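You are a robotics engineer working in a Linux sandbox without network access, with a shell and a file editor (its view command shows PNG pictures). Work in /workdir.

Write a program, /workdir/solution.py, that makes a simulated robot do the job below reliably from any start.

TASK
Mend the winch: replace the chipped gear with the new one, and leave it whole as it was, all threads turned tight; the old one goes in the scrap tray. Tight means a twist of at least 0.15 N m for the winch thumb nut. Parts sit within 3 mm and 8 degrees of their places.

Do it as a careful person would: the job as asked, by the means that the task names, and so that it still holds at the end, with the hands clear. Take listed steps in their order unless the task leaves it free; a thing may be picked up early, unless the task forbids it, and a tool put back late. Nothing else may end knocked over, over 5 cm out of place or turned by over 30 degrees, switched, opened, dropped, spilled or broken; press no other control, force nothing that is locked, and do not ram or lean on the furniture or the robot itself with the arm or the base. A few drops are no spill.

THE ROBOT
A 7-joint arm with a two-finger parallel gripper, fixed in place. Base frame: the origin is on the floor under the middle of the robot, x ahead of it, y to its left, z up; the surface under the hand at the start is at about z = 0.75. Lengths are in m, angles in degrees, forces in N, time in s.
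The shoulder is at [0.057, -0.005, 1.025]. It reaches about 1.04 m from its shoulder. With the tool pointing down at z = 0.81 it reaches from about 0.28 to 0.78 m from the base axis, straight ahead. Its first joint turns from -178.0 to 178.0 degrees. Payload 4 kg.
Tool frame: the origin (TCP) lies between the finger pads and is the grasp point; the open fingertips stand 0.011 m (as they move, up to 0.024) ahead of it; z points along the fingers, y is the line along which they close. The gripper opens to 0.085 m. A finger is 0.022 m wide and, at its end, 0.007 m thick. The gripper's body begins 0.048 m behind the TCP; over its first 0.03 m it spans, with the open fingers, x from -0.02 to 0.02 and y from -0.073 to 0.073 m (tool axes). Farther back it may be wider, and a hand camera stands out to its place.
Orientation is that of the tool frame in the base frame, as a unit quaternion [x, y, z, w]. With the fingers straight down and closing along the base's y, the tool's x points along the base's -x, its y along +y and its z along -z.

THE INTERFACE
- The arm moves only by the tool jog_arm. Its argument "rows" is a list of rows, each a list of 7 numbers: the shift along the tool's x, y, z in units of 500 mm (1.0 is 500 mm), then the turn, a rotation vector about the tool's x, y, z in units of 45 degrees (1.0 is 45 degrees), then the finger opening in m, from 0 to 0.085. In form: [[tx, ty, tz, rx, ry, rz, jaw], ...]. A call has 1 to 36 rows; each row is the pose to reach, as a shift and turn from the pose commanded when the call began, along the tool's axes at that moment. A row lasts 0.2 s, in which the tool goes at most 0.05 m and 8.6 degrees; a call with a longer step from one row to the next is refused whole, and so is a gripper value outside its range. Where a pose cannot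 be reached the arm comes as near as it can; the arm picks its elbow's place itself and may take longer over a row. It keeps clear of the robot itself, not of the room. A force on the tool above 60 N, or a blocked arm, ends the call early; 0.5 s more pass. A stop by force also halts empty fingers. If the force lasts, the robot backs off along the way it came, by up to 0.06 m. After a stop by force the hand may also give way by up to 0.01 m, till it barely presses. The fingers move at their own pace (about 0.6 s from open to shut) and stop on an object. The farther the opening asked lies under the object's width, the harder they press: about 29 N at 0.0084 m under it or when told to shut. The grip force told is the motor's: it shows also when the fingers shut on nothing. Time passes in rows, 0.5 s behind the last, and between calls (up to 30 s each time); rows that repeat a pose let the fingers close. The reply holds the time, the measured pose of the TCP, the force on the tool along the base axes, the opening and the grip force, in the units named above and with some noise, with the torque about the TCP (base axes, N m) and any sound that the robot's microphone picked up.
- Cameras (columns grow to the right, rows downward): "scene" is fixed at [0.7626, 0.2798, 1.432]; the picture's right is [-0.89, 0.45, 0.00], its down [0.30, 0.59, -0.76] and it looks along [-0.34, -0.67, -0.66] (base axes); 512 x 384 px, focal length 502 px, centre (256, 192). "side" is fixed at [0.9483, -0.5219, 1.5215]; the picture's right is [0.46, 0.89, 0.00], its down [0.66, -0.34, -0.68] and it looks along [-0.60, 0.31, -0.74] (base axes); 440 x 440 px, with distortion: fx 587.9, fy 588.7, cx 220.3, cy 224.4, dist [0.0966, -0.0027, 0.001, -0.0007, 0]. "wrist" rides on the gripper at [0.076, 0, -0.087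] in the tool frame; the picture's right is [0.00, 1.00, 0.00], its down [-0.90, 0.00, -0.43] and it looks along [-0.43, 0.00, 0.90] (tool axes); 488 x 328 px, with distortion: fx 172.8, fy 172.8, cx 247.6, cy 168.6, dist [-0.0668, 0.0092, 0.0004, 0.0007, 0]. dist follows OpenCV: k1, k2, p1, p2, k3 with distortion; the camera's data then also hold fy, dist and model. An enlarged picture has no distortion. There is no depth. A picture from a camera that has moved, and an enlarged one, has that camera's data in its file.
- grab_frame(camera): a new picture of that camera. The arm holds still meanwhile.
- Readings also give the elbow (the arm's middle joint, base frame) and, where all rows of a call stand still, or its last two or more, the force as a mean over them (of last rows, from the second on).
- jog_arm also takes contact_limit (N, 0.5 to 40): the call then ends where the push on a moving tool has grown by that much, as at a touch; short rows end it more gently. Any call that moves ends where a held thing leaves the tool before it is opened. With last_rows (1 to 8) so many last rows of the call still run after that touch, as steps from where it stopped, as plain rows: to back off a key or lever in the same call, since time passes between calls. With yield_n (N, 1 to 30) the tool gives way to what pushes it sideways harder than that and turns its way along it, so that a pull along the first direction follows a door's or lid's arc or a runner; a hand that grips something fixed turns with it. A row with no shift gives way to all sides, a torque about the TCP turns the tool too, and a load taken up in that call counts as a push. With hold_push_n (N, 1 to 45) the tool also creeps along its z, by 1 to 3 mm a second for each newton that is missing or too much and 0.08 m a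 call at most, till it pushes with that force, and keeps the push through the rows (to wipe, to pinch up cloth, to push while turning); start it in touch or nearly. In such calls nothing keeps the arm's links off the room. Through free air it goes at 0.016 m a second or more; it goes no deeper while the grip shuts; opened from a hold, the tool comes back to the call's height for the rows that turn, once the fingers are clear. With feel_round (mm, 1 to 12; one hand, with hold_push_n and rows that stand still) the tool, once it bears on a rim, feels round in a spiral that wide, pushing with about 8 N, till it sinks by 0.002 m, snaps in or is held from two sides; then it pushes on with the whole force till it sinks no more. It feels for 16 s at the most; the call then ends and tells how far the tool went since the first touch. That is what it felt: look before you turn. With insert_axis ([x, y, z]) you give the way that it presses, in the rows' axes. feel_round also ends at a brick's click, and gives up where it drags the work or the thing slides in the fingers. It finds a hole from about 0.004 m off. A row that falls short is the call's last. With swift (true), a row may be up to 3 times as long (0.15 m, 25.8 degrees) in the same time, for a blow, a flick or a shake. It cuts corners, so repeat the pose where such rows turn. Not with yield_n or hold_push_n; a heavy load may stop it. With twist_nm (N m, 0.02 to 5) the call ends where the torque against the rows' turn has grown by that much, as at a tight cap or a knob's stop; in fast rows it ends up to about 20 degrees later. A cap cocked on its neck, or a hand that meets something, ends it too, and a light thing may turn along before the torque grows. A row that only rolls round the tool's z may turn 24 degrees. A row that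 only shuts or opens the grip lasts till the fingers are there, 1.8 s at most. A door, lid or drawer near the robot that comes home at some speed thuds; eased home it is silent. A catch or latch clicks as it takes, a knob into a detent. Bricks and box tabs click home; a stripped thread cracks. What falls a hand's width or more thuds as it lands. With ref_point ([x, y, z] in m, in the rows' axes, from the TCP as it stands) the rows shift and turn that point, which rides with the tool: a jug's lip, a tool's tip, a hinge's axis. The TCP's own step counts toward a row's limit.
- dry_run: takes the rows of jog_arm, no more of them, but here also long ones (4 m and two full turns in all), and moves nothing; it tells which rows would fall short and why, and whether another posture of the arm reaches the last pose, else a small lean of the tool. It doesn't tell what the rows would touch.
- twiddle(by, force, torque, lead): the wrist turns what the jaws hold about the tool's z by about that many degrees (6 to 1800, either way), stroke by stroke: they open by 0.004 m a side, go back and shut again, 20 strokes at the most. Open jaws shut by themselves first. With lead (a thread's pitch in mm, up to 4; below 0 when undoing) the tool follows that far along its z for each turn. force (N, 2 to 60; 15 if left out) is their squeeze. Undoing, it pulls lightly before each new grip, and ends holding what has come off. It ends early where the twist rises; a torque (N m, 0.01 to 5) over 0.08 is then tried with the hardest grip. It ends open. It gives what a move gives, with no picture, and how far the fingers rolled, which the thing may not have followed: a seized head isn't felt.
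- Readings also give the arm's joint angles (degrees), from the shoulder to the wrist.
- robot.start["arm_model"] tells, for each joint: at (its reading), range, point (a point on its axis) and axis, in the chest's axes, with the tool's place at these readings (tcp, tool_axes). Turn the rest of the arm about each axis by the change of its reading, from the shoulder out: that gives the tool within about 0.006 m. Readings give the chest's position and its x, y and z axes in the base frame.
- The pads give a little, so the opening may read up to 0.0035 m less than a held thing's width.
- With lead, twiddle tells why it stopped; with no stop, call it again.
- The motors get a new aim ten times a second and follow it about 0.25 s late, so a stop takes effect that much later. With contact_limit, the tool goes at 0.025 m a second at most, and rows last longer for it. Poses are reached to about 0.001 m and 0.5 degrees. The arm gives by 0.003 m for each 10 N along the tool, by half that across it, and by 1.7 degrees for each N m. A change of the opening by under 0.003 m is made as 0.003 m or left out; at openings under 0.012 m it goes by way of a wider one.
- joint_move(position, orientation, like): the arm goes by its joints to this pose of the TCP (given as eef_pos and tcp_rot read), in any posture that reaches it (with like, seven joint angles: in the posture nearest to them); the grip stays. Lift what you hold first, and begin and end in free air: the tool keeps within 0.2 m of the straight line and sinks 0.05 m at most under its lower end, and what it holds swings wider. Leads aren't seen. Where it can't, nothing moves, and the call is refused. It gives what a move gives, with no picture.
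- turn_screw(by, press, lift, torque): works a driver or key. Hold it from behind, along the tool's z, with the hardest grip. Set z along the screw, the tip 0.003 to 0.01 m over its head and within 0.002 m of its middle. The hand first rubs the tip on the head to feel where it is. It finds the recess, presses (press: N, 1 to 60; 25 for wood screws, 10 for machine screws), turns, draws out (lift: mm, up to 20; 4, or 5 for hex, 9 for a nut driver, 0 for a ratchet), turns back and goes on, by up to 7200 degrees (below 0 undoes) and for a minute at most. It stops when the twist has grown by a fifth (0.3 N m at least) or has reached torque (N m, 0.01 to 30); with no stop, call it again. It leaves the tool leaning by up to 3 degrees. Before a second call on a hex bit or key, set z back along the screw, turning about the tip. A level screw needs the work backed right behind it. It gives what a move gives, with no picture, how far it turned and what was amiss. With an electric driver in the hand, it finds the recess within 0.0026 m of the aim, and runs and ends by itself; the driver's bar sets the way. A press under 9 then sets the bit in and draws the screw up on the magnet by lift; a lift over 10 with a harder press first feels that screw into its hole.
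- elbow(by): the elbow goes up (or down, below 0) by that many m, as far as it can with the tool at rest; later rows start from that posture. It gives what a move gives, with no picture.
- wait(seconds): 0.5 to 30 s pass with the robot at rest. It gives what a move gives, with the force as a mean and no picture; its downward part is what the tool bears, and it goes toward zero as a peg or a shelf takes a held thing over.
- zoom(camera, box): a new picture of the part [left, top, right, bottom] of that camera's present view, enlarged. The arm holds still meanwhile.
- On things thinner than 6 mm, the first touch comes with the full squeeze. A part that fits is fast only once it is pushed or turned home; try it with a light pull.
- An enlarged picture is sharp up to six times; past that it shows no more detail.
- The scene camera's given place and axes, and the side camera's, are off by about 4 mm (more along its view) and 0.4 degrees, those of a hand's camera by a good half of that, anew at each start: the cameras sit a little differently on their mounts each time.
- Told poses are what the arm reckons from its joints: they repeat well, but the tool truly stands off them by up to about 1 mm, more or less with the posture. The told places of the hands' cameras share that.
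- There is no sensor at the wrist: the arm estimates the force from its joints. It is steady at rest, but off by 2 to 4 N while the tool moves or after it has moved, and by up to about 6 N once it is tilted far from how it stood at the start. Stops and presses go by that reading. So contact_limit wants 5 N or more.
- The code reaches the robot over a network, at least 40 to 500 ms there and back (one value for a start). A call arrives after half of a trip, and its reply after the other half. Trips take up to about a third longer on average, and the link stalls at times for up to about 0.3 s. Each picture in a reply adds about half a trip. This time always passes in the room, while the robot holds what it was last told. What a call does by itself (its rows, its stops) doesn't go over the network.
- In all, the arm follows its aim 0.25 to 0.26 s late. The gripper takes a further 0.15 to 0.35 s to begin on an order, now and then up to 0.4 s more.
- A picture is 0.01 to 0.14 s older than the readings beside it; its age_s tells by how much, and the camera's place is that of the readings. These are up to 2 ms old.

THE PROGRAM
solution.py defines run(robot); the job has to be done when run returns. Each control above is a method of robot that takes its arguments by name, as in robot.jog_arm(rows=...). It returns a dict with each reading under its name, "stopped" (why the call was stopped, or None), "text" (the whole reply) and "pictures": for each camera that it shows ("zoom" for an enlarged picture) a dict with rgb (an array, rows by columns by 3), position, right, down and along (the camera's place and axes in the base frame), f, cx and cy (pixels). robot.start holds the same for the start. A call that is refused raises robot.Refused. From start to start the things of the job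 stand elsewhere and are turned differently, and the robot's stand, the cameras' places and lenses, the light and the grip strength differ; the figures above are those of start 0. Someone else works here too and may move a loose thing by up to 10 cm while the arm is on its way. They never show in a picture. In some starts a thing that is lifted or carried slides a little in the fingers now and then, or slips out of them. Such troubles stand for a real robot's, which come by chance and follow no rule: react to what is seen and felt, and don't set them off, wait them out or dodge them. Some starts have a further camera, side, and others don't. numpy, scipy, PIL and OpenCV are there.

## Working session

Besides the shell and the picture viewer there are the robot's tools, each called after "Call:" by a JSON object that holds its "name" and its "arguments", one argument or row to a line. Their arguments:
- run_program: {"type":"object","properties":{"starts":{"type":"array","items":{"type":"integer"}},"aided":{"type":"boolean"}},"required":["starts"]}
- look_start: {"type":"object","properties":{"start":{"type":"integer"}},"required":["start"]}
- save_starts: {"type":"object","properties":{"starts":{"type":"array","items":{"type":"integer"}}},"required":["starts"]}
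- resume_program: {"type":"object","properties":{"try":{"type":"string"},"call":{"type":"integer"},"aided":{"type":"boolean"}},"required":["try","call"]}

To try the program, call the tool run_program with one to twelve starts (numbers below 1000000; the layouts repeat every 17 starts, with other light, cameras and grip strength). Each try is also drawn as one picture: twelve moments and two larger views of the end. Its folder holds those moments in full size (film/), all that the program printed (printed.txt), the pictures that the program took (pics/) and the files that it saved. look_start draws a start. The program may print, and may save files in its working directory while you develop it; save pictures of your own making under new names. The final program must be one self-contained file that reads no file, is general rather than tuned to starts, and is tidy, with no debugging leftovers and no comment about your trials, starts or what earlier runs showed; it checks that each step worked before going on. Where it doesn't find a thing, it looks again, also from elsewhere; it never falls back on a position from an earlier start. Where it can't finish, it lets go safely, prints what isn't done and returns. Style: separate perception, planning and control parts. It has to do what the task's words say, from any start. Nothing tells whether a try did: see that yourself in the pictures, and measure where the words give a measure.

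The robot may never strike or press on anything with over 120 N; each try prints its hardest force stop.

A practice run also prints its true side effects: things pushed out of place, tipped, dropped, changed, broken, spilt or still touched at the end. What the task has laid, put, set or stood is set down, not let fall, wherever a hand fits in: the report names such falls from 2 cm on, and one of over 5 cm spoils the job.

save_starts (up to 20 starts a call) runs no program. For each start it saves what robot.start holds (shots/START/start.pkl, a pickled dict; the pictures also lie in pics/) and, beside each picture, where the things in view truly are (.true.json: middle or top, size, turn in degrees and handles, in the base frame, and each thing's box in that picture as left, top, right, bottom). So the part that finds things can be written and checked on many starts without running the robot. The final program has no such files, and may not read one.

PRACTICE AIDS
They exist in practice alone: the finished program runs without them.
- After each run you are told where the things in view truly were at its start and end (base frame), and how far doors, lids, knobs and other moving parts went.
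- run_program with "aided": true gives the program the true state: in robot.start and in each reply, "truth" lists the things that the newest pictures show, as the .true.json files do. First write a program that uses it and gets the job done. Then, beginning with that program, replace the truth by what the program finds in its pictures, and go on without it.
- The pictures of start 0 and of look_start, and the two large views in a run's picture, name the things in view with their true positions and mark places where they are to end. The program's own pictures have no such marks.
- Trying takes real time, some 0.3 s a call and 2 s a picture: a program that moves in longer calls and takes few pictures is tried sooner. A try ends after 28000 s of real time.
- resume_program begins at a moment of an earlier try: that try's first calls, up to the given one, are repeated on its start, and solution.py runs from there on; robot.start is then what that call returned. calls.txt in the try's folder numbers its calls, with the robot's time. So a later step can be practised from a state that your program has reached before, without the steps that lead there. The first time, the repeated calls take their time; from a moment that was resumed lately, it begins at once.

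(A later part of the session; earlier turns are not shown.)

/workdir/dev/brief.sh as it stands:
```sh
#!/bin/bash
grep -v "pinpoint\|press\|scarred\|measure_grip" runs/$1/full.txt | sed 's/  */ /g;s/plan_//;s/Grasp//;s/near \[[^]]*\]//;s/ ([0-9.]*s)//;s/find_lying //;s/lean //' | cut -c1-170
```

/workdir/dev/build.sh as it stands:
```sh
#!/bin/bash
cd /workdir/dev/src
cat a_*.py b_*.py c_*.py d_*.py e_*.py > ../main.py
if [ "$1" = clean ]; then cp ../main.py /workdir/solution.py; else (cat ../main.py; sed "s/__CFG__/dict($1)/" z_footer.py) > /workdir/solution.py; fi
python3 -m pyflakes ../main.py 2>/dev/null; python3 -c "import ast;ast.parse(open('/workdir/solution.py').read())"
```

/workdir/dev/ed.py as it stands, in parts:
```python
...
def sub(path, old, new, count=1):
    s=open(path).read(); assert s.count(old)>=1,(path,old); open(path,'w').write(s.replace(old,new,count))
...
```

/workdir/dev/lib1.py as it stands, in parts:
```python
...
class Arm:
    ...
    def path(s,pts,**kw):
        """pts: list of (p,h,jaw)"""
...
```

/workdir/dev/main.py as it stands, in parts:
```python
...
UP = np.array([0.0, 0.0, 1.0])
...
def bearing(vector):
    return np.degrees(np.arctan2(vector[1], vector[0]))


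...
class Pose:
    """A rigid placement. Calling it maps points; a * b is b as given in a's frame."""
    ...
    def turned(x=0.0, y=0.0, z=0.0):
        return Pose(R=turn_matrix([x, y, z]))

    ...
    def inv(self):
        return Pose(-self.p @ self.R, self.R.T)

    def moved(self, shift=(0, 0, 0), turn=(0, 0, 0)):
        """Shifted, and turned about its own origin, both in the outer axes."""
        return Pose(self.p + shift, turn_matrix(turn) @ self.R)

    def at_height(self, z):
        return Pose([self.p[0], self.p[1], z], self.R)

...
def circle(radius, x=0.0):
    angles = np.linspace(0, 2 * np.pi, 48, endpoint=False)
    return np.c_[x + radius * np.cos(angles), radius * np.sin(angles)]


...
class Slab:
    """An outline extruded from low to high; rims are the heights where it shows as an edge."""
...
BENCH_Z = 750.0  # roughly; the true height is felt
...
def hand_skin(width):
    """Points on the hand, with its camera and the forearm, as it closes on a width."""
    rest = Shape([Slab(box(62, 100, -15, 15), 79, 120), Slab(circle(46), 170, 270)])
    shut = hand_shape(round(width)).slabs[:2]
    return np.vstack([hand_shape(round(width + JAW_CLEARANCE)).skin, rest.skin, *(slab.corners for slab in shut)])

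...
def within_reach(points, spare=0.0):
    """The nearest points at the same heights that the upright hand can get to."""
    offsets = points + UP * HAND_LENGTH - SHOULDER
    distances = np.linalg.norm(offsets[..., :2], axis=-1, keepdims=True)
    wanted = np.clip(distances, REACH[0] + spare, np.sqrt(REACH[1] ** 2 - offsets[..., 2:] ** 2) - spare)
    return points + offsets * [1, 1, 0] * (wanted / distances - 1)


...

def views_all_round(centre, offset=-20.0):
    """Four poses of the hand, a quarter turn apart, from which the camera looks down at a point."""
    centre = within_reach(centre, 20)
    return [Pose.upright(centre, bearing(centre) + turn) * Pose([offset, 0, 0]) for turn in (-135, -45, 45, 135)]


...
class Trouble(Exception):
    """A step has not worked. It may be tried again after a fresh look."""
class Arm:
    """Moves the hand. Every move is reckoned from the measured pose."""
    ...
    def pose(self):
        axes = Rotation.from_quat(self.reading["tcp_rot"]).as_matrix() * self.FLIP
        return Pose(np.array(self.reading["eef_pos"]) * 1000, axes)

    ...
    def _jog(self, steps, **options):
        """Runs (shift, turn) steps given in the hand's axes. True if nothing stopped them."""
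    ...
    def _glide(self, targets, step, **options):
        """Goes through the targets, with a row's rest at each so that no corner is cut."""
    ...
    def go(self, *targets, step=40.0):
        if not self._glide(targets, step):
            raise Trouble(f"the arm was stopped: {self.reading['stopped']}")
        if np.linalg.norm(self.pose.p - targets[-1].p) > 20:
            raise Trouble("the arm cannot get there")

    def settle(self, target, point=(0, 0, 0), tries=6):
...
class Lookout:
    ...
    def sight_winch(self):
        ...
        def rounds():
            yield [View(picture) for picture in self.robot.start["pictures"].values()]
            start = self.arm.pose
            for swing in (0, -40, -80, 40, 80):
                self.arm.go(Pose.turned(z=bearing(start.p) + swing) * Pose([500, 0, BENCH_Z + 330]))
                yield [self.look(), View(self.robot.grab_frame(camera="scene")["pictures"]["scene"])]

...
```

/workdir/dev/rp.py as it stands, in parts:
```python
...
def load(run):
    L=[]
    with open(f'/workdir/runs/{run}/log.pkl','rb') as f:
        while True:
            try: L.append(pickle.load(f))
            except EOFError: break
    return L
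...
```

```bash
cd /workdir && for s in 19 23; do echo == $s; dev/brief.sh 027_start$s | sed -n '/scrap tray/,$p' | cut -c1-150; done
```

```text
== 19
Done: put the chipped gear in the scrap tray
 168/444s grasp drum gear -> (<[ 95.1 -563.4 793.4] yaw -173.0 [-0. 40.]> 24 False)
 180/471s parking -> <[ -88.1 -612.2 776.5] yaw -22.7 [ 0. -66.]>
 194/507s DRUM  TRUE [ -90. -614. 764.] t180 y-164.0 -> <[ -89.9 -612.6 779.6] yaw -40.7 [-163. -75.4]> 0.92 0.88
 202/529s DRUM  TRUE [ -90. -614. 764.] t180 y-164.0 -> <[ -89.9 -612.8 779.6] yaw 167.9 [179.2 -10.3]> 0.92 0.86
 202/529s grasp drum gear -> (<[ -89.9 -612.8 779.7] yaw -135.4 [-0.3 0.4]> 55 False)
 209/558s parking -> <[ -88. -602.2 779.4] yaw -135.1 [0. 0.]>
 223/586s DRUM  TRUE [ -88. -604. 764.] t180 y-164.0 -> <[ -88.1 -602.6 779.7] yaw 62.9 [ 20.1 178.5]> 0.92 0.85
Done: topple drum gear
 223/586s grasp drum gear -> (<[ -81.9 -599.5 775.3] yaw 26.5 [ 0.2 39.6]> 55 False)
 234/616s parking -> <[ -88. -582.2 782.3] yaw -3.6 [ 0. -66.]>
 249/649s DRUM  TRUE [-111. -581. 764.] t0 y12.0 -> <[-110.7 -579. 750.4] yaw 88.2 [-0.1 -0.7]> 0.90 0.84
 257/672s DRUM  TRUE [-111. -581. 764.] t0 y12.0 -> <[-110.5 -579.3 749.9] yaw 171.3 [-0.7 0.2]> 0.90 0.85
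 257/672s grasp drum gear -> (<[-110.5 -579.3 791.5] yaw -30.2 [0. 0.]> 24 True)
 259/684s grasp drum gear -> (<[-110.7 -579.1 791.5] yaw -30.2 [0. 0.]> 24 True)
 270/701s parking -> <[ -88. -582.2 792.7] yaw -30.0 [0. 0.]>
Done: right drum gear
 276/712s grasp drum gear -> (<[ -94.5 -579.9 773.4] yaw 171.4 [-0. 40.]> 55 False)
 283/735s parking -> <[ -88. -582.2 781.3] yaw -8.5 [ -0. -66.]>
 298/771s DRUM  TRUE [-105. -581. 764.] t180 y-28.0 -> <[-104.3 -579.9 779.8] yaw -31.8 [-161.8 -78.1]> 0.92 0.87
 306/794s DRUM  TRUE [-105. -581. 764.] t180 y-28.0 -> <[-104.3 -580. 779.6] yaw -61.4 [-136.3 -116.8]> 0.92 0.82
 306/794s grasp drum gear -> (<[-104.3 -580. 779.7] yaw -110.8 [0. 0.5]> 55 False)
 315/824s parking -> <[ -88. -582.2 779.5] yaw -141.0 [0. 0.]>
 328/851s DRUM  TRUE -> <[ -88.5 -582. 779.8] yaw 179.5 [ 138.5 -114.3]> 0.92 0.82
Done: topple drum gear
 328/851s grasp drum gear -> (<[ -94.8 -576.7 776.9] yaw 139.8 [-0.5 40. ]> 55 False)
 335/883s parking -> <[ -88. -582.2 783.1] yaw -10.3 [ 0. -66.]>
 350/920s DRUM  TRUE [-109. -581. 764.] t0 y1.0 -> <[-108.8 -578.8 750.2] yaw 49.1 [ 0.2 -0.6]> 0.90 0.84
 358/942s DRUM  TRUE [-109. -581. 764.] t0 y1.0 -> <[-108.8 -579. 750. ] yaw 90.6 [-0.1 -0.6]> 0.91 0.86
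 358/942s grasp drum gear -> (<[-108.8 -579. 791.5] yaw -0.2 [0. 0.]> 24 True)
 360/953s grasp drum gear -> (<[-109.3 -578.8 791.5] yaw -0.2 [0. 0.]> 24 True)
 367/966s parking -> <[ -88. -582.2 792.8] yaw -0.3 [0. 0.]>
Done: right drum gear
 373/976s grasp drum gear -> (<[ -83.3 -581.7 774.7] yaw 0.7 [ 0. 40.]> 55 False)
 386/1001s parking -> <[ -88.1 -622.2 779.2] yaw -29.1 [ -0. -66.]>
 400/1033s DRUM  TRUE [-105. -614. 764.] t180 y152.0 -> <[-104.6 -612.5 779.7] yaw 145.1 [159.6 82.5]> 0.92 0.86
 408/1055s DRUM  TRUE [-105. -614. 764.] t180 y152.0 -> <[-104.7 -612.6 779.7] yaw 154.3 [179.4 6.2]> 0.92 0.85
 408/1055s grasp drum gear -> (<[-104.7 -612.6 779.8] yaw -128.7 [-0.1 0.5]> 55 False)
 417/1085s parking -> <[ -88. -592.2 779.4] yaw -128.9 [0. 0.]>
 430/1111s DRUM  TRUE -> <[ -87.9 -592.5 779.6] yaw -88.7 [ -46.4 -173.4]> 0.92 0.84
Done: topple drum gear
 430/1111s grasp drum gear -> (<[ -93.8 -586.7 776.7] yaw 136.2 [-0.5 39.7]> 55 False)
 439/1147s parking -> <[ -88. -602.2 783. ] yaw -14.0 [ 0. -66.]>
 454/1184s DRUM  TRUE [-107. -600. 764.] t0 y155.0 -> <[-106.7 -598.3 750.5] yaw 119.8 [-0.5 -0.5]> 0.90 0.85
 462/1206s DRUM  TRUE [-107. -600. 764.] t0 y155.0 -> <[-106.8 -598.4 750.6] yaw 22.9 [ 0.6 -0.3]> 0.90 0.84
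 462/1206s grasp drum gear -> (<[-106.8 -598.4 791.5] yaw -30.2 [0. 0.]> 24 True)
 464/1218s grasp drum gear -> (<[-106.8 -598.3 791.5] yaw -30.2 [0. 0.]> 24 True)
 470/1229s parking -> <[ -88. -592.2 793.2] yaw -30.4 [0. 0.]>
Done: right drum gear
 476/1240s grasp first thumb nut -> (<[ 308.5 -570.6 776.7] yaw 27.4 [ 0. 40.]> 26 False)
 488/1264s parking -> <[ 322.3 -523.9 771.2] yaw -2.6 [ -0. -66.]>
 502/1297s NUT  TRUE [ 347. -527. 763.] t90 y87.0 [ 233. -566. 757.] t0 y56.0 -> <[ 353.2 -525.8 763.3] yaw -92.9 [90. 0.4]> 0.78 0.55
 502/1297s grasp first thumb nut -> (<[ 344.4 -525.4 780.1] yaw -2.6 [0. 0.]> 26 False)
 514/1324s parking -> <[ 322.3 -523.9 771.2] yaw -2.4 [ 0. -66.]>
 527/1354s NUT  TRUE [ 339. -525. 757.] t180 y132.0 [ 233. -566. 757.] t0 y56.0 -> <[ 338.1 -524.2 765. ] yaw 137.2 [175.2 -39.6]> 0.63 0.61
Done: topple first thumb nut
 527/1354s grasp first thumb nut -> (<[ 331.4 -526.5 776.8] yaw -160.6 [-0.1 40.4]> 26 False)
 538/1378s parking -> <[ 322.3 -533.9 771.2] yaw -10.4 [ -0. -66.]>
 552/1414s NUT  TRUE [ 347. -536. 763.] t90 y-100.0 [ 233. -566. 757.] t0 y56.0 -> <[ 339.7 -533.6 762.9] yaw 80.7 [89.6 -0.4]> 0.80 0.71
 552/1414s grasp first thumb nut -> (<[ 348.3 -535. 779.8] yaw -9.5 [ 0. -0.4]> 26 False)
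 560/1437s parking -> <[ 322.3 -533.9 771.2] yaw -9.9 [ -0. -66.]>
 573/1467s NUT  TRUE [ 330. -537. 757.] t0 y-122.0 [ 233. -566. 757.] t0 y56.0 -> <[ 330. -535.9 750. ] yaw 35.6 [-0.5 -0.6]> 0.88 0.80
 573/1467s grasp first thumb nut -> (<[ 330. -535.9 776.4] yaw 14.8 [0. 0.]> 26 True)
 576/1478s grasp first thumb nut -> (<[ 329.4 -535.9 776.4] yaw 14.8 [0. 0.]> 26 True)
 582/1490s parking -> <[ 302.1 -563.8 775.6] yaw 14.4 [0. 0.]>
Done: right first thumb nut
 588/1501s grasp new gear -> (<[ 157.4 -544.3 795.7] yaw -146.9 [-0. 40.]> 12 False)
 599/1525s parking -> <[ 162.3 -523.2 771.7] yaw -176.9 [ 0. -66.]>
 613/1557s GEAR  TRUE [ 135. -525. 764.] t132 y96.0 [ 10. -573. 768.] t0 y164.0 -> <[ 124.3 -522.1 773.8] yaw 13.2 [ 51.3 121.9]> 0.92 0.81
 613/1557s grasp new gear -> (<[ 129.6 -523. 784.8] yaw 170.4 [ -0. -12.3]> 51 False)
 620/1588s parking -> <[ 142.2 -543.2 782.5] yaw -159.8 [ 0. -60.]>
 633/1617s GEAR  TRUE -> <[ 130.4 -546.8 779.3] yaw -11.3 [-149. -100.5]> 0.92 0.86
Done: topple new gear
 633/1617s grasp new gear -> (<[ 122.3 -543.5 786.4] yaw 157.7 [-0.2 39.8]> 51 False)
 645/1656s parking -> <[ 112.3 -523. 781.3] yaw -172.5 [ 0. -66.]>
 660/1689s GEAR  TRUE [ 118. -513. 764.] t0 y42.0 [ 10. -573. 768.] t0 y164.0 -> <[ 117.9 -512.1 750.5] yaw 42.1 [ 0.3 -0.2]> 0.93 0.82
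 660/1689s grasp new gear -> (<[ 117.9 -512.1 793.9] yaw -45.2 [0. 0.]> 12 True)
 663/1702s grasp new gear -> (<[ 117.7 -511.7 793.9] yaw -45.2 [0. 0.]> 12 True)
 672/1718s parking -> <[ 112.2 -553. 794.7] yaw -45.3 [0. 0.]>
Done: right new gear
 678/1728s grasp drum gear -> (<[ -82.2 -590.9 773.4] yaw 8.0 [-0. 40.]> 55 False)
 685/1748s parking -> <[ -88.1 -612.2 781.2] yaw -21.8 [ 0. -66.]>
 699/1780s DRUM  TRUE [-105. -608. 764.] t180 y14.0 -> <[-104.7 -606.3 779.8] yaw 176.7 [177.6 -26.8]> 0.92 0.85
 707/1802s DRUM  TRUE [-105. -608. 764.] t180 y14.0 -> <[-104.7 -606.6 779.7] yaw 161.5 [179.6 -3. ]> 0.92 0.85
 707/1802s grasp drum gear -> (<[-104.7 -606.6 779.8] yaw -124.5 [-0.1 0.4]> 55 False)
 715/1832s parking -> <[ -88. -592.2 779.4] yaw -124.6 [0. 0.]>
 728/1858s DRUM  TRUE [ -88. -592. 764.] t180 y14.0 -> <[ -87.7 -591.2 779.5] yaw 163.0 [172.9 -48.1]> 0.92 0.82
Done: topple drum gear
 728/1858s grasp drum gear -> (<[ -95.6 -588.7 776.6] yaw 162.3 [-0.5 40.1]> 55 False)
 738/1892s parking -> <[ -88. -602.2 783. ] yaw -17.8 [ 0. -66.]>
 753/1929s DRUM  TRUE [-108. -596. 764.] t0 y-45.0 -> <[-107.8 -594. 750.4] yaw 31.1 [ 0.5 -0.6]> 0.90 0.81
 761/1951s DRUM  TRUE [-108. -596. 764.] t0 y-45.0 -> <[-108. -594.1 749.9] yaw 31.0 [ 0.6 -0.3]> 0.91 0.86
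 761/1951s grasp drum gear -> (<[-108. -594.1 791.5] yaw -0.2 [0. 0.]> 24 True)
 763/1962s grasp drum gear -> (<[-108.1 -594.1 791.5] yaw -0.2 [0. 0.]> 24 True)
 772/1977s parking -> <[ -88. -592.2 792. ] yaw -0.5 [0. 0.]>
Done: right drum gear
The winch is mended.
== 23
Done: put the chipped gear in the scrap tray
 170/389s grasp drum gear -> (<[ 258. -406.3 793.3] yaw -7.1 [ 0. 40.]> 24 False)
 176/404s parking -> <[ 231.3 -404.8 775.7] yaw -7.3 [ 0. -66.]>
 189/432s DRUM  TRUE [ 246. -403. 764.] t180 y-14.0 -> <[ 245.5 -402.6 779.6] yaw -6.0 [120.8 133.1]> 0.92 0.83
 189/432s grasp drum gear -> (<[ 245.5 -402.6 779.7] yaw -33.3 [-0.1 -0.3]> 55 False)
 197/460s parking -> <[ 271.2 -414.9 778.6] yaw -93.0 [0. 0.]>
 211/485s DRUM  TRUE -> <[ 271.3 -415.4 779.5] yaw 126.9 [-178.6 -21.4]> 0.92 0.81
Done: topple drum gear
 211/485s grasp drum gear -> (<[ 275. -411.9 779.1] yaw 43.7 [ 0. 40.1]> 55 False)
 217/510s parking -> <[ 11.4 -374. 778.7] yaw 13.2 [ -0. -66.]>
 231/538s DRUM  TRUE [ -4. -379. 764.] t0 y-50.0 -> <[ -5.1 -378.7 749.9] yaw 40.2 [-0.1 -0.3]> 0.91 0.85
 239/558s DRUM  TRUE [ -4. -379. 764.] t0 y-50.0 -> <[ -4.9 -378.8 749.9] yaw -70.6 [0.4 0.3]> 0.91 0.84
 239/558s grasp drum gear -> (<[ -4.9 -378.8 791.4] yaw -30.2 [0. 0.]> 24 True)
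 241/570s grasp drum gear -> (<[ -5.4 -378.7 791.4] yaw -30.2 [0. 0.]> 24 True)
 248/580s parking -> <[ 11.3 -384. 791.3] yaw -30.0 [0. 0.]>
Done: right drum gear
 254/590s grasp drum gear -> (<[ 4.8 -383.2 773.3] yaw 169.6 [ 0. 40.]> 55 False)
 263/612s parking -> <[ 31.4 -374.1 780.4] yaw 170.1 [ -0. -66.]>
 277/639s DRUM  TRUE [ 56. -379. 764.] t180 y-148.0 -> <[ 55.1 -378.7 779.7] yaw 3.2 [-154.3 92.3]> 0.93 0.81
 285/660s DRUM  TRUE [ 56. -379. 764.] t180 y-148.0 -> <[ 55.2 -378.5 779.5] yaw 136.6 [178.7 19.5]> 0.93 0.84
 285/660s grasp drum gear -> (<[ 55.2 -378.5 779.6] yaw -127.1 [-0. 0.3]> 55 False)
 292/684s parking -> <[ 51.4 -374.1 778.6] yaw -126.9 [0. 0.]>
 305/706s DRUM  TRUE [ 51. -373. 764.] t180 y-148.0 -> <[ 50.5 -373.3 779.5] yaw -147.3 [ 72.2 -164.6]> 0.93 0.85
Done: topple drum gear
 305/706s grasp drum gear -> (<[ 58.8 -373.8 776.6] yaw -3.5 [ 0.3 39.9]> 55 False)
 314/734s parking -> <[ 11.4 -374. 782.3] yaw 26.5 [ 0. -66.]>
 328/760s DRUM  TRUE [ -5. -382. 764.] t0 y-9.0 -> <[ -5.3 -381.9 750.1] yaw -98.9 [0. 0.3]> 0.91 0.85
 336/781s DRUM  TRUE [ -5. -382. 764.] t0 y-9.0 -> <[ -5.4 -382.1 749.8] yaw 108.8 [-0.1 -0.3]> 0.91 0.84
 336/781s grasp drum gear -> (<[ -5.4 -382.1 791.4] yaw -60.2 [0. 0.]> 24 True)
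 338/792s grasp drum gear -> (<[ -5.4 -381.7 791.4] yaw -60.2 [0. 0.]> 24 True)
 343/801s parking -> <[ 11.3 -384. 791.7] yaw -60.4 [0. 0.]>
Done: right drum gear
 349/810s grasp drum gear -> (<[ 3.9 -385.5 773.3] yaw -161.5 [-0. 40.]> 55 False)
 357/830s parking -> <[ 31.4 -374.1 780.3] yaw 168.1 [ -0. -66.]>
 372/858s DRUM  TRUE [ 42. -376. 764.] t180 y-166.0 -> <[ 41.1 -376.1 779.5] yaw -70.5 [ -30.8 -177.3]> 0.93 0.83
 372/858s grasp drum gear -> (<[ 41.1 -376.1 779.6] yaw -80.4 [0. 0.1]> 55 False)
 383/886s parking -> <[ 61.3 -384.2 778.6] yaw -80.3 [0. 0.]>
 396/909s DRUM  TRUE [ 61. -385. 764.] t180 y-166.0 -> <[ 60.4 -384.6 779.3] yaw 144.8 [178.4 -21.2]> 0.93 0.84
Done: topple drum gear
 396/909s grasp drum gear -> (<[ 68.3 -382. 776.4] yaw 18.1 [ 0.2 39.7]> 55 False)
 407/942s parking -> <[ 11.4 -374. 782.3] yaw 17.8 [ -0. -66.]>
 421/969s DRUM  TRUE [ -8. -382. 764.] t0 y18.0 -> <[ -8.9 -381.8 750. ] yaw 149.1 [-0.4 -0.2]> 0.91 0.83
 429/989s DRUM  TRUE [ -8. -382. 764.] t0 y18.0 -> <[ -9. -382. 749.8] yaw 10.7 [ 0.1 -0.2]> 0.91 0.89
 429/989s grasp drum gear -> (<[ -9. -382. 791.4] yaw -0.2 [0. 0.]> 24 True)
 431/999s grasp drum gear -> (<[ -9.1 -382. 791.4] yaw -0.2 [0. 0.]> 24 True)
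 442/1013s parking -> <[ 11.3 -384. 791.6] yaw -30.3 [0. 0.]>
Done: right drum gear
 448/1023s grasp first thumb nut -> (<[ 365. -413.8 776.6] yaw 44.1 [-0. 40.]> 26 False)
 457/1041s parking -> <[ 491.1 -445.7 770.9] yaw -16.0 [ 0. -66.]>
 471/1072s NUT  TRUE [ 514. -454. 763.] t90 y75.0 [ 191. -417. 757.] t0 y68.0 -> <[ 520.1 -455.6 762.9] yaw -106.3 [89.6 1.8]> 0.76 0.60
 471/1072s grasp first thumb nut -> (<[ 514.5 -454. 779.5] yaw -15.2 [-0. 10.4]> 26 False)
 479/1093s parking -> <[ 491.1 -445.7 770.9] yaw -15.2 [ 0. -66.]>
 492/1121s NUT  TRUE [ 501. -450. 757.] t180 y151.0 [ 191. -417. 757.] t0 y68.0 -> <[ 499.7 -449.6 764.3] yaw -54.4 [ 36.2 175.7]> 0.60 0.64
Done: topple first thumb nut
 492/1121s grasp first thumb nut -> (<[ 499.7 -450. 777.2] yaw 99.0 [-0.2 20.6]> 26 False)
 502/1147s parking -> <[ 491. -465.7 770.9] yaw -21.1 [ 0. -66.]>
Trouble while trying to right first thumb nut: the arm cannot get there
Trouble while trying to right first thumb nut: the arm cannot get there
Trouble while trying to right first thumb nut: the arm cannot get there
Trouble while trying to right first thumb nut: the arm cannot get there
Trouble while trying to right first thumb nut: the arm cannot get there
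Trouble while trying to right first thumb nut: the arm cannot get there
Not done: right first thumb nut; topple new gear; right new gear; topple drum gear; right drum gear
```

```bash
cd /workdir && cat dev/calls.py; python3 dev/calls.py 027_start23 500 521 2>&1 | cut -c1-420
```

```text
import sys; sys.path.insert(0,'/workdir/dev')
from rp import *
from scipy.spatial.transform import Rotation as R
np.set_printoptions(precision=2,suppress=True,linewidth=200)
L=load(sys.argv[1]); a,b=int(sys.argv[2]),int(sys.argv[3])
for i in range(a,min(b+1,len(L))):
    n,k,r=L[i]
    if 'eef_pos' in r:
        M=R.from_quat(r['tcp_rot']).as_matrix()*[1,-1,-1]; yaw=np.degrees(np.arctan2(M[1,0],M[0,0])); lean=(R.from_euler('z',-yaw,degrees=True)*R.from_matrix(M)).as_rotvec(degrees=True)
        row=np.array(k['rows'][-1])*[500,-500,-500,45,-45,-45,1000] if 'rows' in k else k
        print(i,'t%.0f'%r['time'],len(k.get('rows',[])),row,{x:y for x,y in k.items() if x!='rows'} or '','->',np.array(r['eef_pos'])*1000,'%.1f'%yaw,lean[:2],'F',r['force'],'o%.1f'%(r['opening']*1000),(r['stopped'] or '')[:40])
    else:
        names=sys.argv[4:]
        print(i,n,[(t['name'],t['centre'],t['yaw'],t['tilt']) for t in r.get('truth',[]) if 'centre' in t and any(x in t['name'] for x in names)])
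500 t1144 1 [ 0.57 -0.9   0.04 -0.    0.    0.   39.7 ]  -> [ 500.1 -449.8  777.6] 98.8 [-0.52 20.81] F [0.5, -1.3, 0.7] o40.0 
501 t1145 1 [0. 0. 0. 0. 0. 0. 0.]  -> [ 500.1 -449.8  777.5] 98.8 [-0.52 20.81] F [0.5, -1.2, 0.8] o25.7 
502 t1147 6 [-10.66  -0.26  28.04  -0.     0.     0.     0.  ] {'contact_limit': 16} -> [ 499.9 -449.9  807.4] 98.8 [-0.52 20.81] F [0.4, -1.3, 2.0] o25.7 
503 t1152 22 [ -15.99   10.47    4.38   20.8   -13.07 -111.51    0.  ]  -> [ 491.9 -464.7  817.3] -13.9 [0.33 0.16] F [-0.4, 1.1, 3.6] o25.7 
504 t1156 13 [ -0.56  -1.24 -10.37  -4.43 -66.08  -6.2    0.  ]  -> [ 491.2 -465.6  806.7] -20.4 [ -0.71 -65.98] F [0.3, -1.2, 3.3] o25.7 
505 t1158 6 [-25.38   0.16 -11.31  -0.    -0.    -0.     0.  ] {'contact_limit': 9} -> [ 490.9 -465.5  778.8] -20.3 [ -0.63 -65.98] F [-0.1, -1.7, 1.1] o25.7 
506 t1160 9 [-15.42   0.09  -6.87  -0.    -0.    -0.     0.  ] {'contact_limit': 7} -> [ 491.  -465.7  769.5] -20.2 [ -0.64 -66.33] F [-0.9, -3.6, 2.8] o25.7 stopped in row 9: the force on the tool 
507 t1162 1 [ 0.   0.   0.   0.   0.   0.  39.7]  -> [ 491.  -465.7  769.6] -20.0 [ -0.83 -65.83] F [0.5, -1.7, 2.3] o39.7 
508 t1167 18 [98.46 -0.72 74.18  0.48 65.83 -0.   39.7 ]  -> [ 464.7 -455.7  889.9] -21.0 [ 0.2  -0.43] F [0.6, 0.0, 2.4] o39.7 
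509 t1171 16 [ 44.08  13.94   4.22   0.3    0.47 113.18  85.  ]  -> [ 511.9 -458.3  893.6] 92.4 [ 0.08 -0.08] F [0.2, 0.3, 2.2] o85.3 
510 zoom []
511 t1174 13 [-15.18 -13.84   0.94  -0.13   0.   -90.23  85.  ]  -> [ 525.3 -473.4  894.2] 1.9 [0.24 0.57] F [0.6, 0.2, 2.0] o85.3 
512 zoom []
513 t1178 13 [-13.84 -14.58   0.22   0.26  -0.63 -89.74  85.  ]  -> [ 515.8 -484.5  894.6] -67.3 [ 0.13 -0.19] F [-1.4, 0.8, 2.3] o85.3 
514 zoom []
515 t1179 15 [ -17.15  -13.85   -0.01   -0.27    0.01 -110.54   85.  ]  -> [ 515.6 -483.3  894.6] -67.3 [ 0.22 -0.13] F [-0.4, 0.8, 2.8] o85.3 
516 t1180 18 [ -63.77 -195.51   65.8    -0.26   -0.18 -127.3    85.  ]  -> [ 514.5 -483.1  894.6] -67.8 [ 0.13 -0.19] F [0.3, 0.4, 1.9] o85.3 
517 t1180 17 [ -61.14 -195.31   65.54   -0.28   -0.04 -126.73   85.  ]  -> [ 513.6 -483.1  895.2] -67.8 [ 0.22 -0.13] F [-1.6, -0.9, 2.3] o85.3 
518 t1181 17 [ -60.88 -194.37   65.19   -0.26   -0.18 -126.73   85.  ]  -> [ 512.8 -482.3  895. ] -68.4 [ 0.58 -0.44] F [0.0, 1.4, 3.3] o85.3 
519 t1182 17 [ -57.53 -194.11   66.9    -0.81   -0.39 -126.15   85.  ]  -> [ 512.  -482.1  895.3] -68.8 [ 0.26 -0.79] F [1.2, 0.0, 2.7] o85.3 
520 t1183 17 [ -55.25 -194.21   65.87   -1.02    0.16 -125.74   85.  ]  -> [ 511.2 -481.7  895.5] -68.8 [ 0.42 -0.82] F [0.8, 1.4, 3.1] o85.3 
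```

View /workdir/runs/027_start23/film.png

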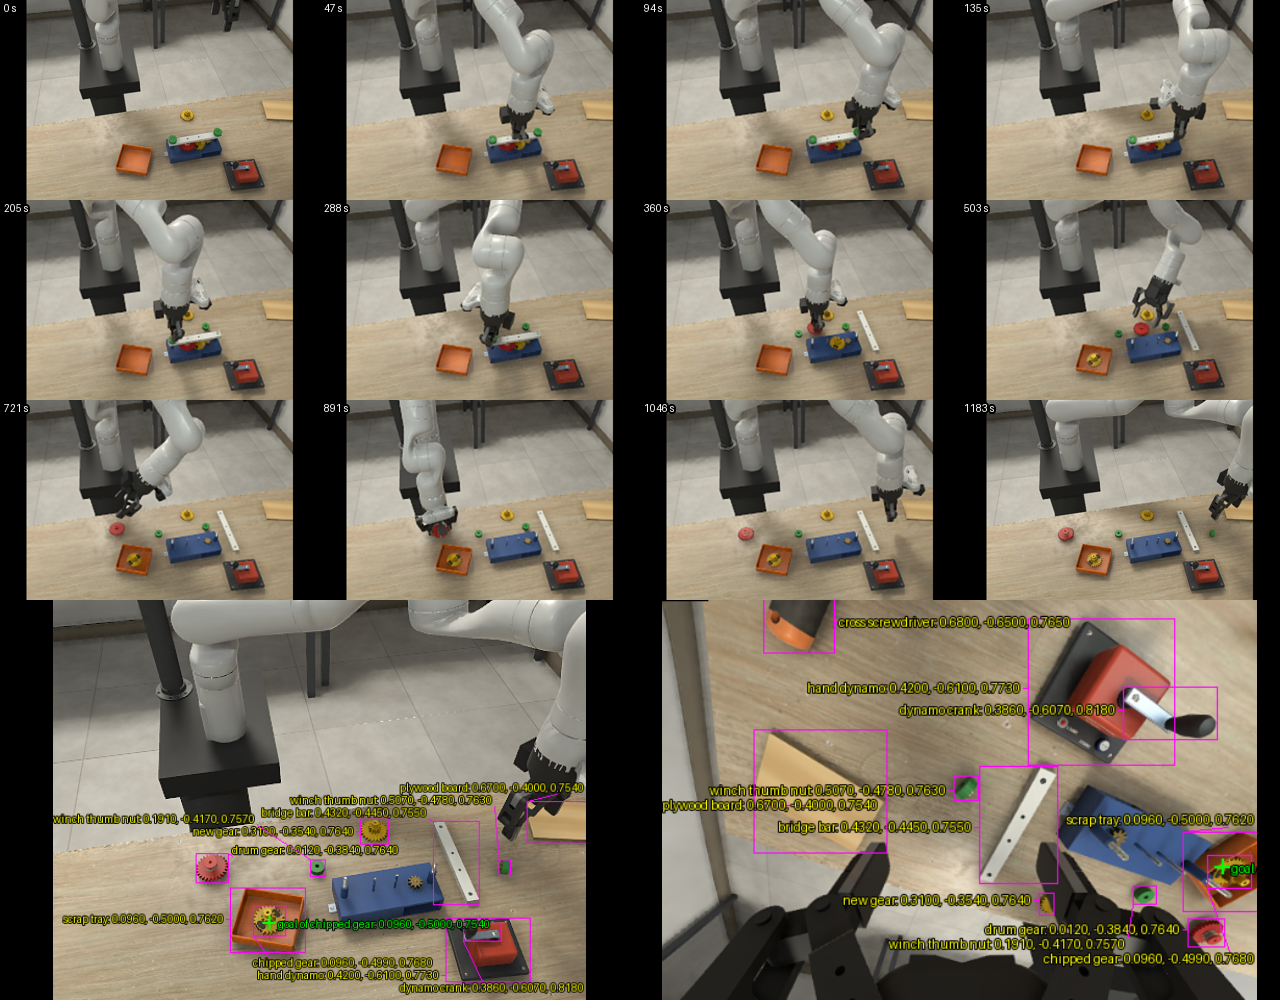

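```bash
cd /workdir && python3 - <<'E'
import sys; sys.path.insert(0,'/workdir/dev')
from rp import *
L=load('027_start23')
print([ (j['at'],j['range']) for j in L[0][2]['arm_model']['joints']] if 'joints' in L[0][2]['arm_model'] else L[0][2]['arm_model'])
for i in list(range(440,521)):
    n,k,r=L[i]
    if 'eef_pos' in r: print(i, r['joint angles'], r['elbow'], (r['stopped'] or '')[:30])
print(L[513][2]['text']); print(L[515][2]['text']); print(L[516][2]['text'])
E
```

```text
{'at': [-32.71, 18.44, 14.01, 73.05, -4.33, 89.03, -133.88], 'range': [[-175.0, 175.0], [-126.0, 126.0], [-175.0, 175.0], [2.0, 145.0], [-175.0, 175.0], [-117.0, 117.0], [-175.0, 175.0]], 'point': [[0.06, 0.0, -0.1284], [0.0571, -0.0045, 0.0], [0.1097, -0.0459, 0.1996], [0.1702, -0.0774, 0.3987], [0.3193, -0.2232, 0.3946], [0.3929, -0.2994, 0.3928], [0.3928, -0.2994, 0.2253]], 'axis': [[0.0, 0.0, 1.0], [0.5404, 0.8414, 0.0], [-0.2662, 0.171, -0.9486], [0.7176, 0.6922, -0.0766], [-0.6932, 0.7205, 0.0171], [0.7206, 0.6934, -0.0011], [0.001, 0.0006, 1.0]], 'slides': [False, False, False, False, False, False, False], 'tcp': [0.3927, -0.2994, 0.0833], 'tool_axes': [[-1.0, -0.0002, 0.001], [-0.0002, 1.0, -0.0006], [-0.001, -0.0006, -1.0]]}
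440 [-117.9, 36.5, -24.5, 116.5, 27.7, 32.3, 73.6] [-0.0608, -0.217, 1.364] 
441 [-117.7, 36.6, -24.5, 116.3, 27.6, 32.4, 73.5] [-0.0608, -0.217, 1.364] 
442 [-117.7, 36.6, -24.5, 116.2, 27.6, 32.6, 73.5] [-0.0613, -0.2179, 1.3639] 
443 [-112.0, 31.1, -20.2, 114.8, 17.3, 37.0, 50.2] [-0.0261, -0.1968, 1.386] 
444 [-110.4, 34.2, -18.1, 116.2, 19.0, 32.4, 48.8] [-0.0269, -0.2181, 1.374] 
445 [-109.8, 35.2, -17.3, 116.6, 19.5, 31.0, 48.3] [-0.0269, -0.225, 1.3701] stopped in row 8: the force on
446 [-109.8, 35.2, -17.3, 116.5, 19.5, 31.0, 48.3] [-0.0269, -0.225, 1.3701] 
447 [-114.2, 24.1, -22.7, 110.6, 12.3, 47.7, 54.7] [-0.015, -0.1519, 1.41] 
449 [-41.6, 45.7, -20.4, 85.4, 52.8, 78.0, 44.2] [0.2799, -0.2028, 1.3199] 
450 [-41.5, 45.7, -20.5, 85.5, 52.7, 78.1, 44.2] [0.281, -0.203, 1.3201] 
451 [-40.3, 54.6, -18.1, 87.7, 56.9, 70.4, 35.9] [0.3168, -0.2251, 1.2698] 
452 [-42.0, 56.3, -17.9, 88.8, 59.2, 68.1, 34.6] [0.3159, -0.2381, 1.26] 
453 [-42.1, 56.5, -17.7, 88.8, 59.4, 67.8, 34.5] [0.3159, -0.239, 1.259] 
454 [-42.1, 56.6, -17.6, 88.8, 59.4, 67.7, 34.4] [0.316, -0.2389, 1.2582] 
455 [-42.1, 56.4, -17.6, 89.1, 59.4, 67.6, 34.4] [0.315, -0.239, 1.259] 
456 [-42.1, 56.4, -17.6, 89.1, 59.4, 67.6, 34.4] [0.315, -0.239, 1.259] 
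457 [-42.5, 53.2, -18.3, 89.1, 57.7, 69.6, 37.0] [0.304, -0.2311, 1.2789] 
458 [-68.0, 50.1, -34.0, 80.0, 26.0, 44.5, 14.8] [0.174, -0.3, 1.297] 
459 [-96.6, 71.3, -44.0, 112.6, 43.6, -30.7, 29.6] [0.007, -0.3942, 1.1641] 
460 [-95.8, 75.0, -42.1, 111.2, 44.8, -32.5, 30.9] [0.012, -0.402, 1.138] 
461 [-95.6, 76.0, -41.6, 110.7, 45.5, -32.9, 31.2] [0.0129, -0.4049, 1.131] stopped in row 9: the force on
462 [-95.6, 76.0, -41.6, 110.7, 45.5, -33.0, 31.2] [0.0129, -0.4049, 1.1299] 
463 [-65.3, 52.9, -41.1, 63.8, 32.6, 74.4, 11.6] [0.1931, -0.306, 1.2818] 
464 [-64.5, 61.8, -59.7, 55.2, 50.2, 84.4, 112.7] [0.2112, -0.3358, 1.2281] 
466 [-58.4, 60.4, -44.7, 46.9, 37.9, 83.7, 30.5] [0.2449, -0.313, 1.2359] 
468 [-56.1, 56.9, -29.4, 48.1, 25.0, 79.4, -52.1] [0.2499, -0.295, 1.2572] 
470 [-51.1, 51.3, -11.4, 55.4, 9.0, 74.1, -135.6] [0.2619, -0.258, 1.2888] 
472 [-58.5, 59.9, -42.5, 47.7, 36.4, 82.4, 13.4] [0.243, -0.312, 1.2402] 
473 [-49.3, 68.1, -37.9, 25.4, 37.9, 100.9, 19.1] [0.309, -0.2991, 1.185] 
474 [-49.2, 68.3, -37.8, 25.1, 38.0, 101.0, 19.2] [0.31, -0.2991, 1.1839] 
475 [-51.1, 71.4, -36.4, 34.2, 37.6, 90.4, 15.9] [0.3039, -0.314, 1.1621] 
476 [-52.5, 72.7, -38.2, 37.8, 39.7, 87.0, 14.0] [0.2981, -0.3222, 1.154] 
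477 [-52.6, 72.7, -38.1, 38.3, 39.8, 86.5, 13.8] [0.2979, -0.3229, 1.153] 
478 [-52.6, 72.7, -38.1, 38.3, 39.8, 86.5, 13.8] [0.2979, -0.3221, 1.1529] 
479 [-52.3, 70.6, -38.1, 36.9, 38.8, 89.4, 14.7] [0.297, -0.317, 1.1679] 
480 [-91.2, 66.7, -35.0, 112.2, 51.1, -36.4, 16.6] [0.0449, -0.3849, 1.194] 
481 [-90.2, 70.2, -33.1, 110.9, 51.1, -38.5, 18.9] [0.0529, -0.3949, 1.1711] 
482 [-90.1, 71.6, -32.7, 110.3, 51.7, -39.2, 19.3] [0.0531, -0.3981, 1.1611] stopped in row 8: the force on
483 [-89.9, 71.1, -32.6, 110.3, 51.3, -38.7, 19.2] [0.054, -0.3967, 1.1639] 
484 [-68.3, 55.3, -49.3, 64.1, 39.4, 76.4, 8.7] [0.1801, -0.3222, 1.268] 
485 [-66.3, 64.2, -67.0, 55.7, 56.3, 87.4, 110.4] [0.2029, -0.3481, 1.2131] 
487 [-60.6, 61.8, -52.2, 48.5, 44.6, 85.1, 27.3] [0.2338, -0.325, 1.228] 
489 [-58.7, 58.1, -36.8, 48.6, 31.0, 80.7, -55.2] [0.2391, -0.3069, 1.251] 
491 [-55.0, 51.8, -20.9, 56.3, 17.0, 74.4, -139.9] [0.2441, -0.273, 1.2869] 
493 [-64.7, 59.3, -52.6, 56.0, 43.7, 81.8, 10.0] [0.207, -0.3281, 1.2441] 
494 [-69.4, 56.9, -65.2, 81.0, 73.5, 71.9, 93.8] [0.1739, -0.3301, 1.2599] 
495 [-69.4, 56.8, -65.3, 81.1, 73.4, 71.9, 93.7] [0.1739, -0.3301, 1.2599] 
496 [-68.1, 63.1, -59.6, 85.7, 80.6, 64.5, 86.1] [0.1908, -0.3492, 1.22] 
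497 [-68.1, 66.0, -58.7, 84.4, 83.1, 63.5, 86.1] [0.1951, -0.358, 1.2008] 
498 [-67.9, 66.3, -58.4, 84.3, 83.3, 63.2, 85.9] [0.196, -0.358, 1.199] 
499 [-68.1, 66.2, -58.4, 84.4, 83.3, 63.1, 86.0] [0.1951, -0.358, 1.199] 
500 [-67.9, 66.2, -58.4, 84.3, 83.3, 63.2, 85.9] [0.196, -0.3579, 1.199] 
501 [-67.9, 66.2, -58.4, 84.3, 83.3, 63.2, 85.9] [0.196, -0.3579, 1.199] 
502 [-68.3, 63.5, -59.7, 83.6, 80.2, 64.9, 88.4] [0.1899, -0.351, 1.2179] 
503 [-65.7, 65.7, -51.2, 57.0, 47.0, 75.4, 9.4] [0.2101, -0.3509, 1.203] 
504 [-76.5, 60.4, -15.6, 113.4, 45.9, -51.3, 5.1] [0.139, -0.3558, 1.2341] 
505 [-76.1, 64.3, -14.7, 112.0, 45.6, -53.2, 7.0] [0.1449, -0.3691, 1.2091] 
506 [-76.1, 65.9, -14.5, 111.4, 45.8, -54.3, 7.7] [0.1469, -0.374, 1.198] stopped in row 9: the force on
507 [-75.9, 65.5, -14.4, 111.4, 45.6, -53.6, 7.5] [0.148, -0.3721, 1.2001] 
508 [-34.3, 50.2, 32.1, 62.7, 154.4, -73.3, -137.1] [0.3251, -0.1889, 1.2921] 
509 [-34.1, 55.2, 31.1, 50.5, 154.5, -79.8, -29.5] [0.3438, -0.2, 1.262] 
511 [-31.7, 61.5, 47.3, 42.0, 140.1, -87.9, -116.8] [0.3728, -0.202, 1.222] 
513 [-26.7, 75.1, 96.9, 43.4, 95.4, -105.3, -175.6] [0.4189, -0.195, 1.1269] 
515 [-26.5, 75.1, 96.8, 43.7, 95.5, -105.3, -175.5] [0.42, -0.1941, 1.127] 
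516 [-26.4, 76.2, 100.1, 44.3, 92.5, -106.7, -175.6] [0.422, -0.1939, 1.1191] 
517 [-26.4, 76.1, 100.1, 44.5, 92.6, -106.7, -175.4] [0.421, -0.194, 1.1202] 
518 [-26.0, 76.1, 100.1, 45.8, 92.5, -106.5, -175.1] [0.4228, -0.1911, 1.1201] 
519 [-25.5, 76.8, 102.0, 46.8, 91.3, -106.9, -175.0] [0.4251, -0.1888, 1.115] 
520 [-25.5, 76.7, 101.9, 46.9, 91.4, -106.9, -174.9] [0.4251, -0.1888, 1.115] 
time: 1178.0
eef_pos: [0.5158, -0.4845, 0.8946]
tcp_rot: [0.833, -0.554, 0.002, 0.0]
force: [-1.4, 0.8, 2.3]
torque: [-0.04, -0.21, 0.01]
opening: 0.0853
grasp_force: 0.1
joint angles: [-26.7, 75.1, 96.9, 43.4, 95.4, -105.3, -175.6]
elbow: [0.4189, -0.195, 1.1269]
out of reach, approached as far as the arm can: row 11 (row 11: joint 7 at its end (1 is at the shoulder); short by 0.002 m and 7.0 degrees)
joints allow a turn about the tool's z of: [0.0, -350.0]
chest position: [-0.0, 0.0, 1.0248]
chest axes: [[1.0, 0.0, 0.0], [0.0, 1.0, 0.0], [0.0, 0.0, 1.0]]
time: 1178.9
eef_pos: [0.5156, -0.4833, 0.8946]
tcp_rot: [0.833, -0.554, 0.002, -0.001]
force: [-0.4, 0.8, 2.8]
torque: [-0.04, -0.15, 0.05]
opening: 0.0853
grasp_force: 0.0
joint angles: [-26.5, 75.1, 96.8, 43.7, 95.5, -105.3, -175.5]
elbow: [0.42, -0.1941, 1.127]
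out of reach, approached as far as the arm can: row 1 (row 1: joint 7 at its end (1 is at the shoulder); short by 0.001 m and 7.0 degrees)
joints allow a turn about the tool's z of: [0.0, -350.0]
chest position: [-0.0, 0.0, 1.0248]
chest axes: [[1.0, 0.0, 0.0], [0.0, 1.0, 0.0], [0.0, 0.0, 1.0]]
time: 1179.7
eef_pos: [0.5145, -0.4831, 0.8946]
tcp_rot: [0.83, -0.558, 0.002, 0.0]
force: [0.3, 0.4, 1.9]
torque: [0.0, 0.05, -0.02]
opening: 0.0853
grasp_force: 0.0
joint angles: [-26.4, 76.2, 100.1, 44.3, 92.5, -106.7, -175.6]
elbow: [0.422, -0.1939, 1.1191]
out of reach, approached as far as the arm can: row 1 (row 1: joint 7 at its end (1 is at the shoulder); short by 0.011 m and 7.0 degrees)
joints allow a turn about the tool's z of: [0.0, -350.0]
chest position: [-0.0, 0.0, 1.0248]
chest axes: [[1.0, 0.0, 0.0], [0.0, 1.0, 0.0], [0.0, 0.0, 1.0]]
```

```bash
cd /workdir && cat dev/main.py > solution.py && cat >> solution.py <<'E'


def run(robot):
    np.set_printoptions(suppress=True, precision=1)
    arm = Arm(robot)
    print(arm.reading["joint angles"], arm.pose.p, arm.pose.yaw)
    toward = bearing(arm.pose.p)
    hand = arm.pose
    top = hand.at_height(1050)
    home = Pose.turned(z=toward) * Pose([480, 0, 1050])
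    arm._glide([top], 40)
    print(arm.reading["joint angles"], arm.pose.p, arm.pose.yaw, arm.reading["time"])
    quat = Rotation.from_matrix(home.R * Arm.FLIP).as_quat()
    try:
        arm.reading = robot.joint_move(position=(home.p / 1000).tolist(), orientation=quat.tolist(), like=[toward, 20, 0, 80, 0, 80, 0])
        print(arm.reading["text"])
    except robot.Refused as e:
        print("refused", e)
E
sed -n 505,516p runs/027_start23/calls.txt
```

```text
505 1157.8 s jog_arm
506 1160.2 s jog_arm
507 1161.8 s jog_arm
508 1167.4 s jog_arm
509 1171.2 s jog_arm
510 1171.2 s zoom
511 1174.5 s jog_arm
512 1174.6 s zoom
513 1178.0 s jog_arm
514 1178.1 s zoom
515 1178.9 s jog_arm
516 1179.7 s jog_arm
```

Call:
{"name": "resume_program", "arguments": {
  "try": "027_start23",
  "call": 515,
  "aided": true
}}

```text
start 23: the program ran to its end; ended at 1194 s after 2 calls; force stops 0; side effects: none; picture: runs/028_start23/film.png
truly, at the start (base frame, m): new gear middle [0.31, -0.354, 0.764], turned 88.0 degrees; drum gear middle [0.268, -0.495, 0.8], turned 180.0 degrees; bridge bar middle [0.292, -0.495, 0.821], turned 180.0 degrees; winch thumb nut middle [0.364, -0.495, 0.833], turned 180.0 degrees; winch thumb nut middle [0.22, -0.495, 0.833], turned 180.0 degrees; chipped gear middle [0.304, -0.495, 0.8], turned 180.0 degrees; scrap tray top [0.096, -0.5, 0.754], turned -111.0 degrees; dynamo crank middle [0.386, -0.607, 0.818], turned to 0.0 degrees (shut 0.0, open 360.0)
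truly, at the end (base frame, m): new gear middle [0.31, -0.354, 0.764], turned 88.0 degrees; drum gear middle [0.012, -0.384, 0.764], turned -13.0 degrees; bridge bar middle [0.432, -0.445, 0.755], turned -90.0 degrees; winch thumb nut middle [0.507, -0.478, 0.763], turned 66.0 degrees; winch thumb nut middle [0.191, -0.417, 0.757], turned 68.0 degrees; chipped gear middle [0.096, -0.499, 0.768], turned 159.0 degrees; scrap tray top [0.096, -0.5, 0.754], turned -111.0 degrees; dynamo crank middle [0.386, -0.607, 0.818], turned to 0.0 degrees (shut 0.0, open 360.0); hand dynamo middle [0.42, -0.61, 0.773], turned 175.0 degrees; scrap tray middle [0.096, -0.5, 0.762], turned -111.0 degrees; plywood board middle [0.67, -0.4, 0.754], turned 166.0 degrees
truly, parts that move: dynamo crank turns from 0 (shut) to 360 (open) degrees: 0 at the start, 0 to 0 on the way, 0 at the end; fan switch turns from -14 (shut) to 14 (open) degrees: -14 at the start, -14 to -14 on the way, -14 at the end; lamp head turns from 0 (shut) to 60 (open) degrees: -0 at the start, -0 to -0 on the way, -0 at the end; tilting solar panel turns from 0 (shut) to 80 (open) degrees: -0 at the start, -0 to -0 on the way, -0 at the end
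[-26.5, 75.1, 96.8, 43.7, 95.5, -105.3, -175.5] [ 515.6 -483.4  894.6] -67.31654373827308
[-26.6, 74.3, 96.8, 43.1, 95.9, -105.9, -175.4] [ 515.6 -481.4  903.5] -66.74440476962752 1179.7
time: 1194.3
eef_pos: [0.3501, -0.3283, 1.0497]
tcp_rot: [0.93, -0.367, -0.002, 0.0]
force: [-0.4, 0.3, 1.7]
torque: [0.0, -0.2, 0.1]
opening: 0.0853
grasp_force: 0.0
joint angles: [-49.1, 18.3, -0.6, 83.8, 0.4, 78.2, 5.4]
elbow: [0.142, -0.1031, 1.4241]
chest position: [-0.0, 0.0, 1.0248]
chest axes: [[1.0, 0.0, 0.0], [0.0, 1.0, 0.0], [0.0, 0.0, 1.0]]
```

```bash
cd /workdir && python3 - <<'E'
exec(open('/workdir/dev/ed.py').read())
sub(e,'''        if np.linalg.norm(self.pose.p - targets[-1].p) > 20:
            raise Trouble("the arm cannot get there")
''','''        wrist_turned_over = self.pose.tilt < 8 and self.reading["joint angles"][5] < 0
        if wrist_turned_over or np.linalg.norm(self.pose.p - targets[-1].p) > 20:
            self.take_usual_posture()
            raise Trouble("the arm's posture did not suit the way")

    def take_usual_posture(self):
        """Rises, easing the wrist off its stop, and goes by the joints to a posture with the elbow up."""
        hand, home = self.pose, lookout_pose(bearing(self.pose.p))
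        rise = hand.inv()(within_reach(hand.at_height(home.p[2] - 60).p, 30))
        ease = -UP * np.clip(self.reading["joint angles"][6], -20, 20)
        self._jog([(share * rise, share * ease) for share in np.linspace(0, 1, 13)[1:]])
        if self.pose.p[2] > home.p[2] - 130:
            self.reading = self.robot.joint_move(
                position=(home.p / 1000).tolist(), like=[float(bearing(home.p)), 20, 0, 80, 0, 80, 0],
                orientation=Rotation.from_matrix(home.R * self.FLIP).as_quat().tolist())
''')
sub(e,"self.arm.go(Pose.turned(z=bearing(start.p) + swing) * Pose([500, 0, BENCH_Z + 330]))","self.arm.go(lookout_pose(bearing(start.p) + swing))")
sub(d,'''def views_all_round(centre''','''def lookout_pose(direction):
    """A pose of the hand high over the bench, in a direction from the robot's base."""
    return Pose.turned(z=direction) * Pose([500, 0, BENCH_Z + 330])


def views_all_round(centre''')
sub(t,"Slab(circle(46), 170, 270)","Slab(circle(50), 170, 350)")
sub(t,"with its camera and the forearm","with its camera and the wrist")
E
cat dev/ed.py; dev/build.sh clean; cat dev/main.py > solution.py; cat >> solution.py <<'E'


def run(robot):
    np.set_printoptions(suppress=True, precision=1)
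    arm = Arm(robot)
    print(arm.reading["joint angles"], arm.pose.p, arm.pose.yaw)
    jog = arm._jog
    def spy(*a, **k):
        r = jog(*a, **k); print('jog', arm.reading["joint angles"], arm.pose.p, arm.pose.yaw, arm.reading["time"]); return r
    arm._jog = spy
    try:
        arm.go(arm.pose.moved([-30, 0, 0]))
    except Trouble as t:
        print(t)
    print(arm.reading["joint angles"], arm.pose.p, arm.pose.yaw, arm.reading["time"])
E
```

```text
import os
os.chdir('/workdir/dev/src')
a,t,c,d,e,z='a_geometry.py b_things.py c_perception.py d_planning.py e_control.py z_footer.py'.split()
def sub(path, old, new, count=1):
    s=open(path).read(); assert s.count(old)>=1,(path,old); open(path,'w').write(s.replace(old,new,count))
def cut(path, a, b, new):
    s=open(path).read(); i=s.index(a); j=s.index(b,i); open(path,'w').write(s[:i]+new+s[j:])
```

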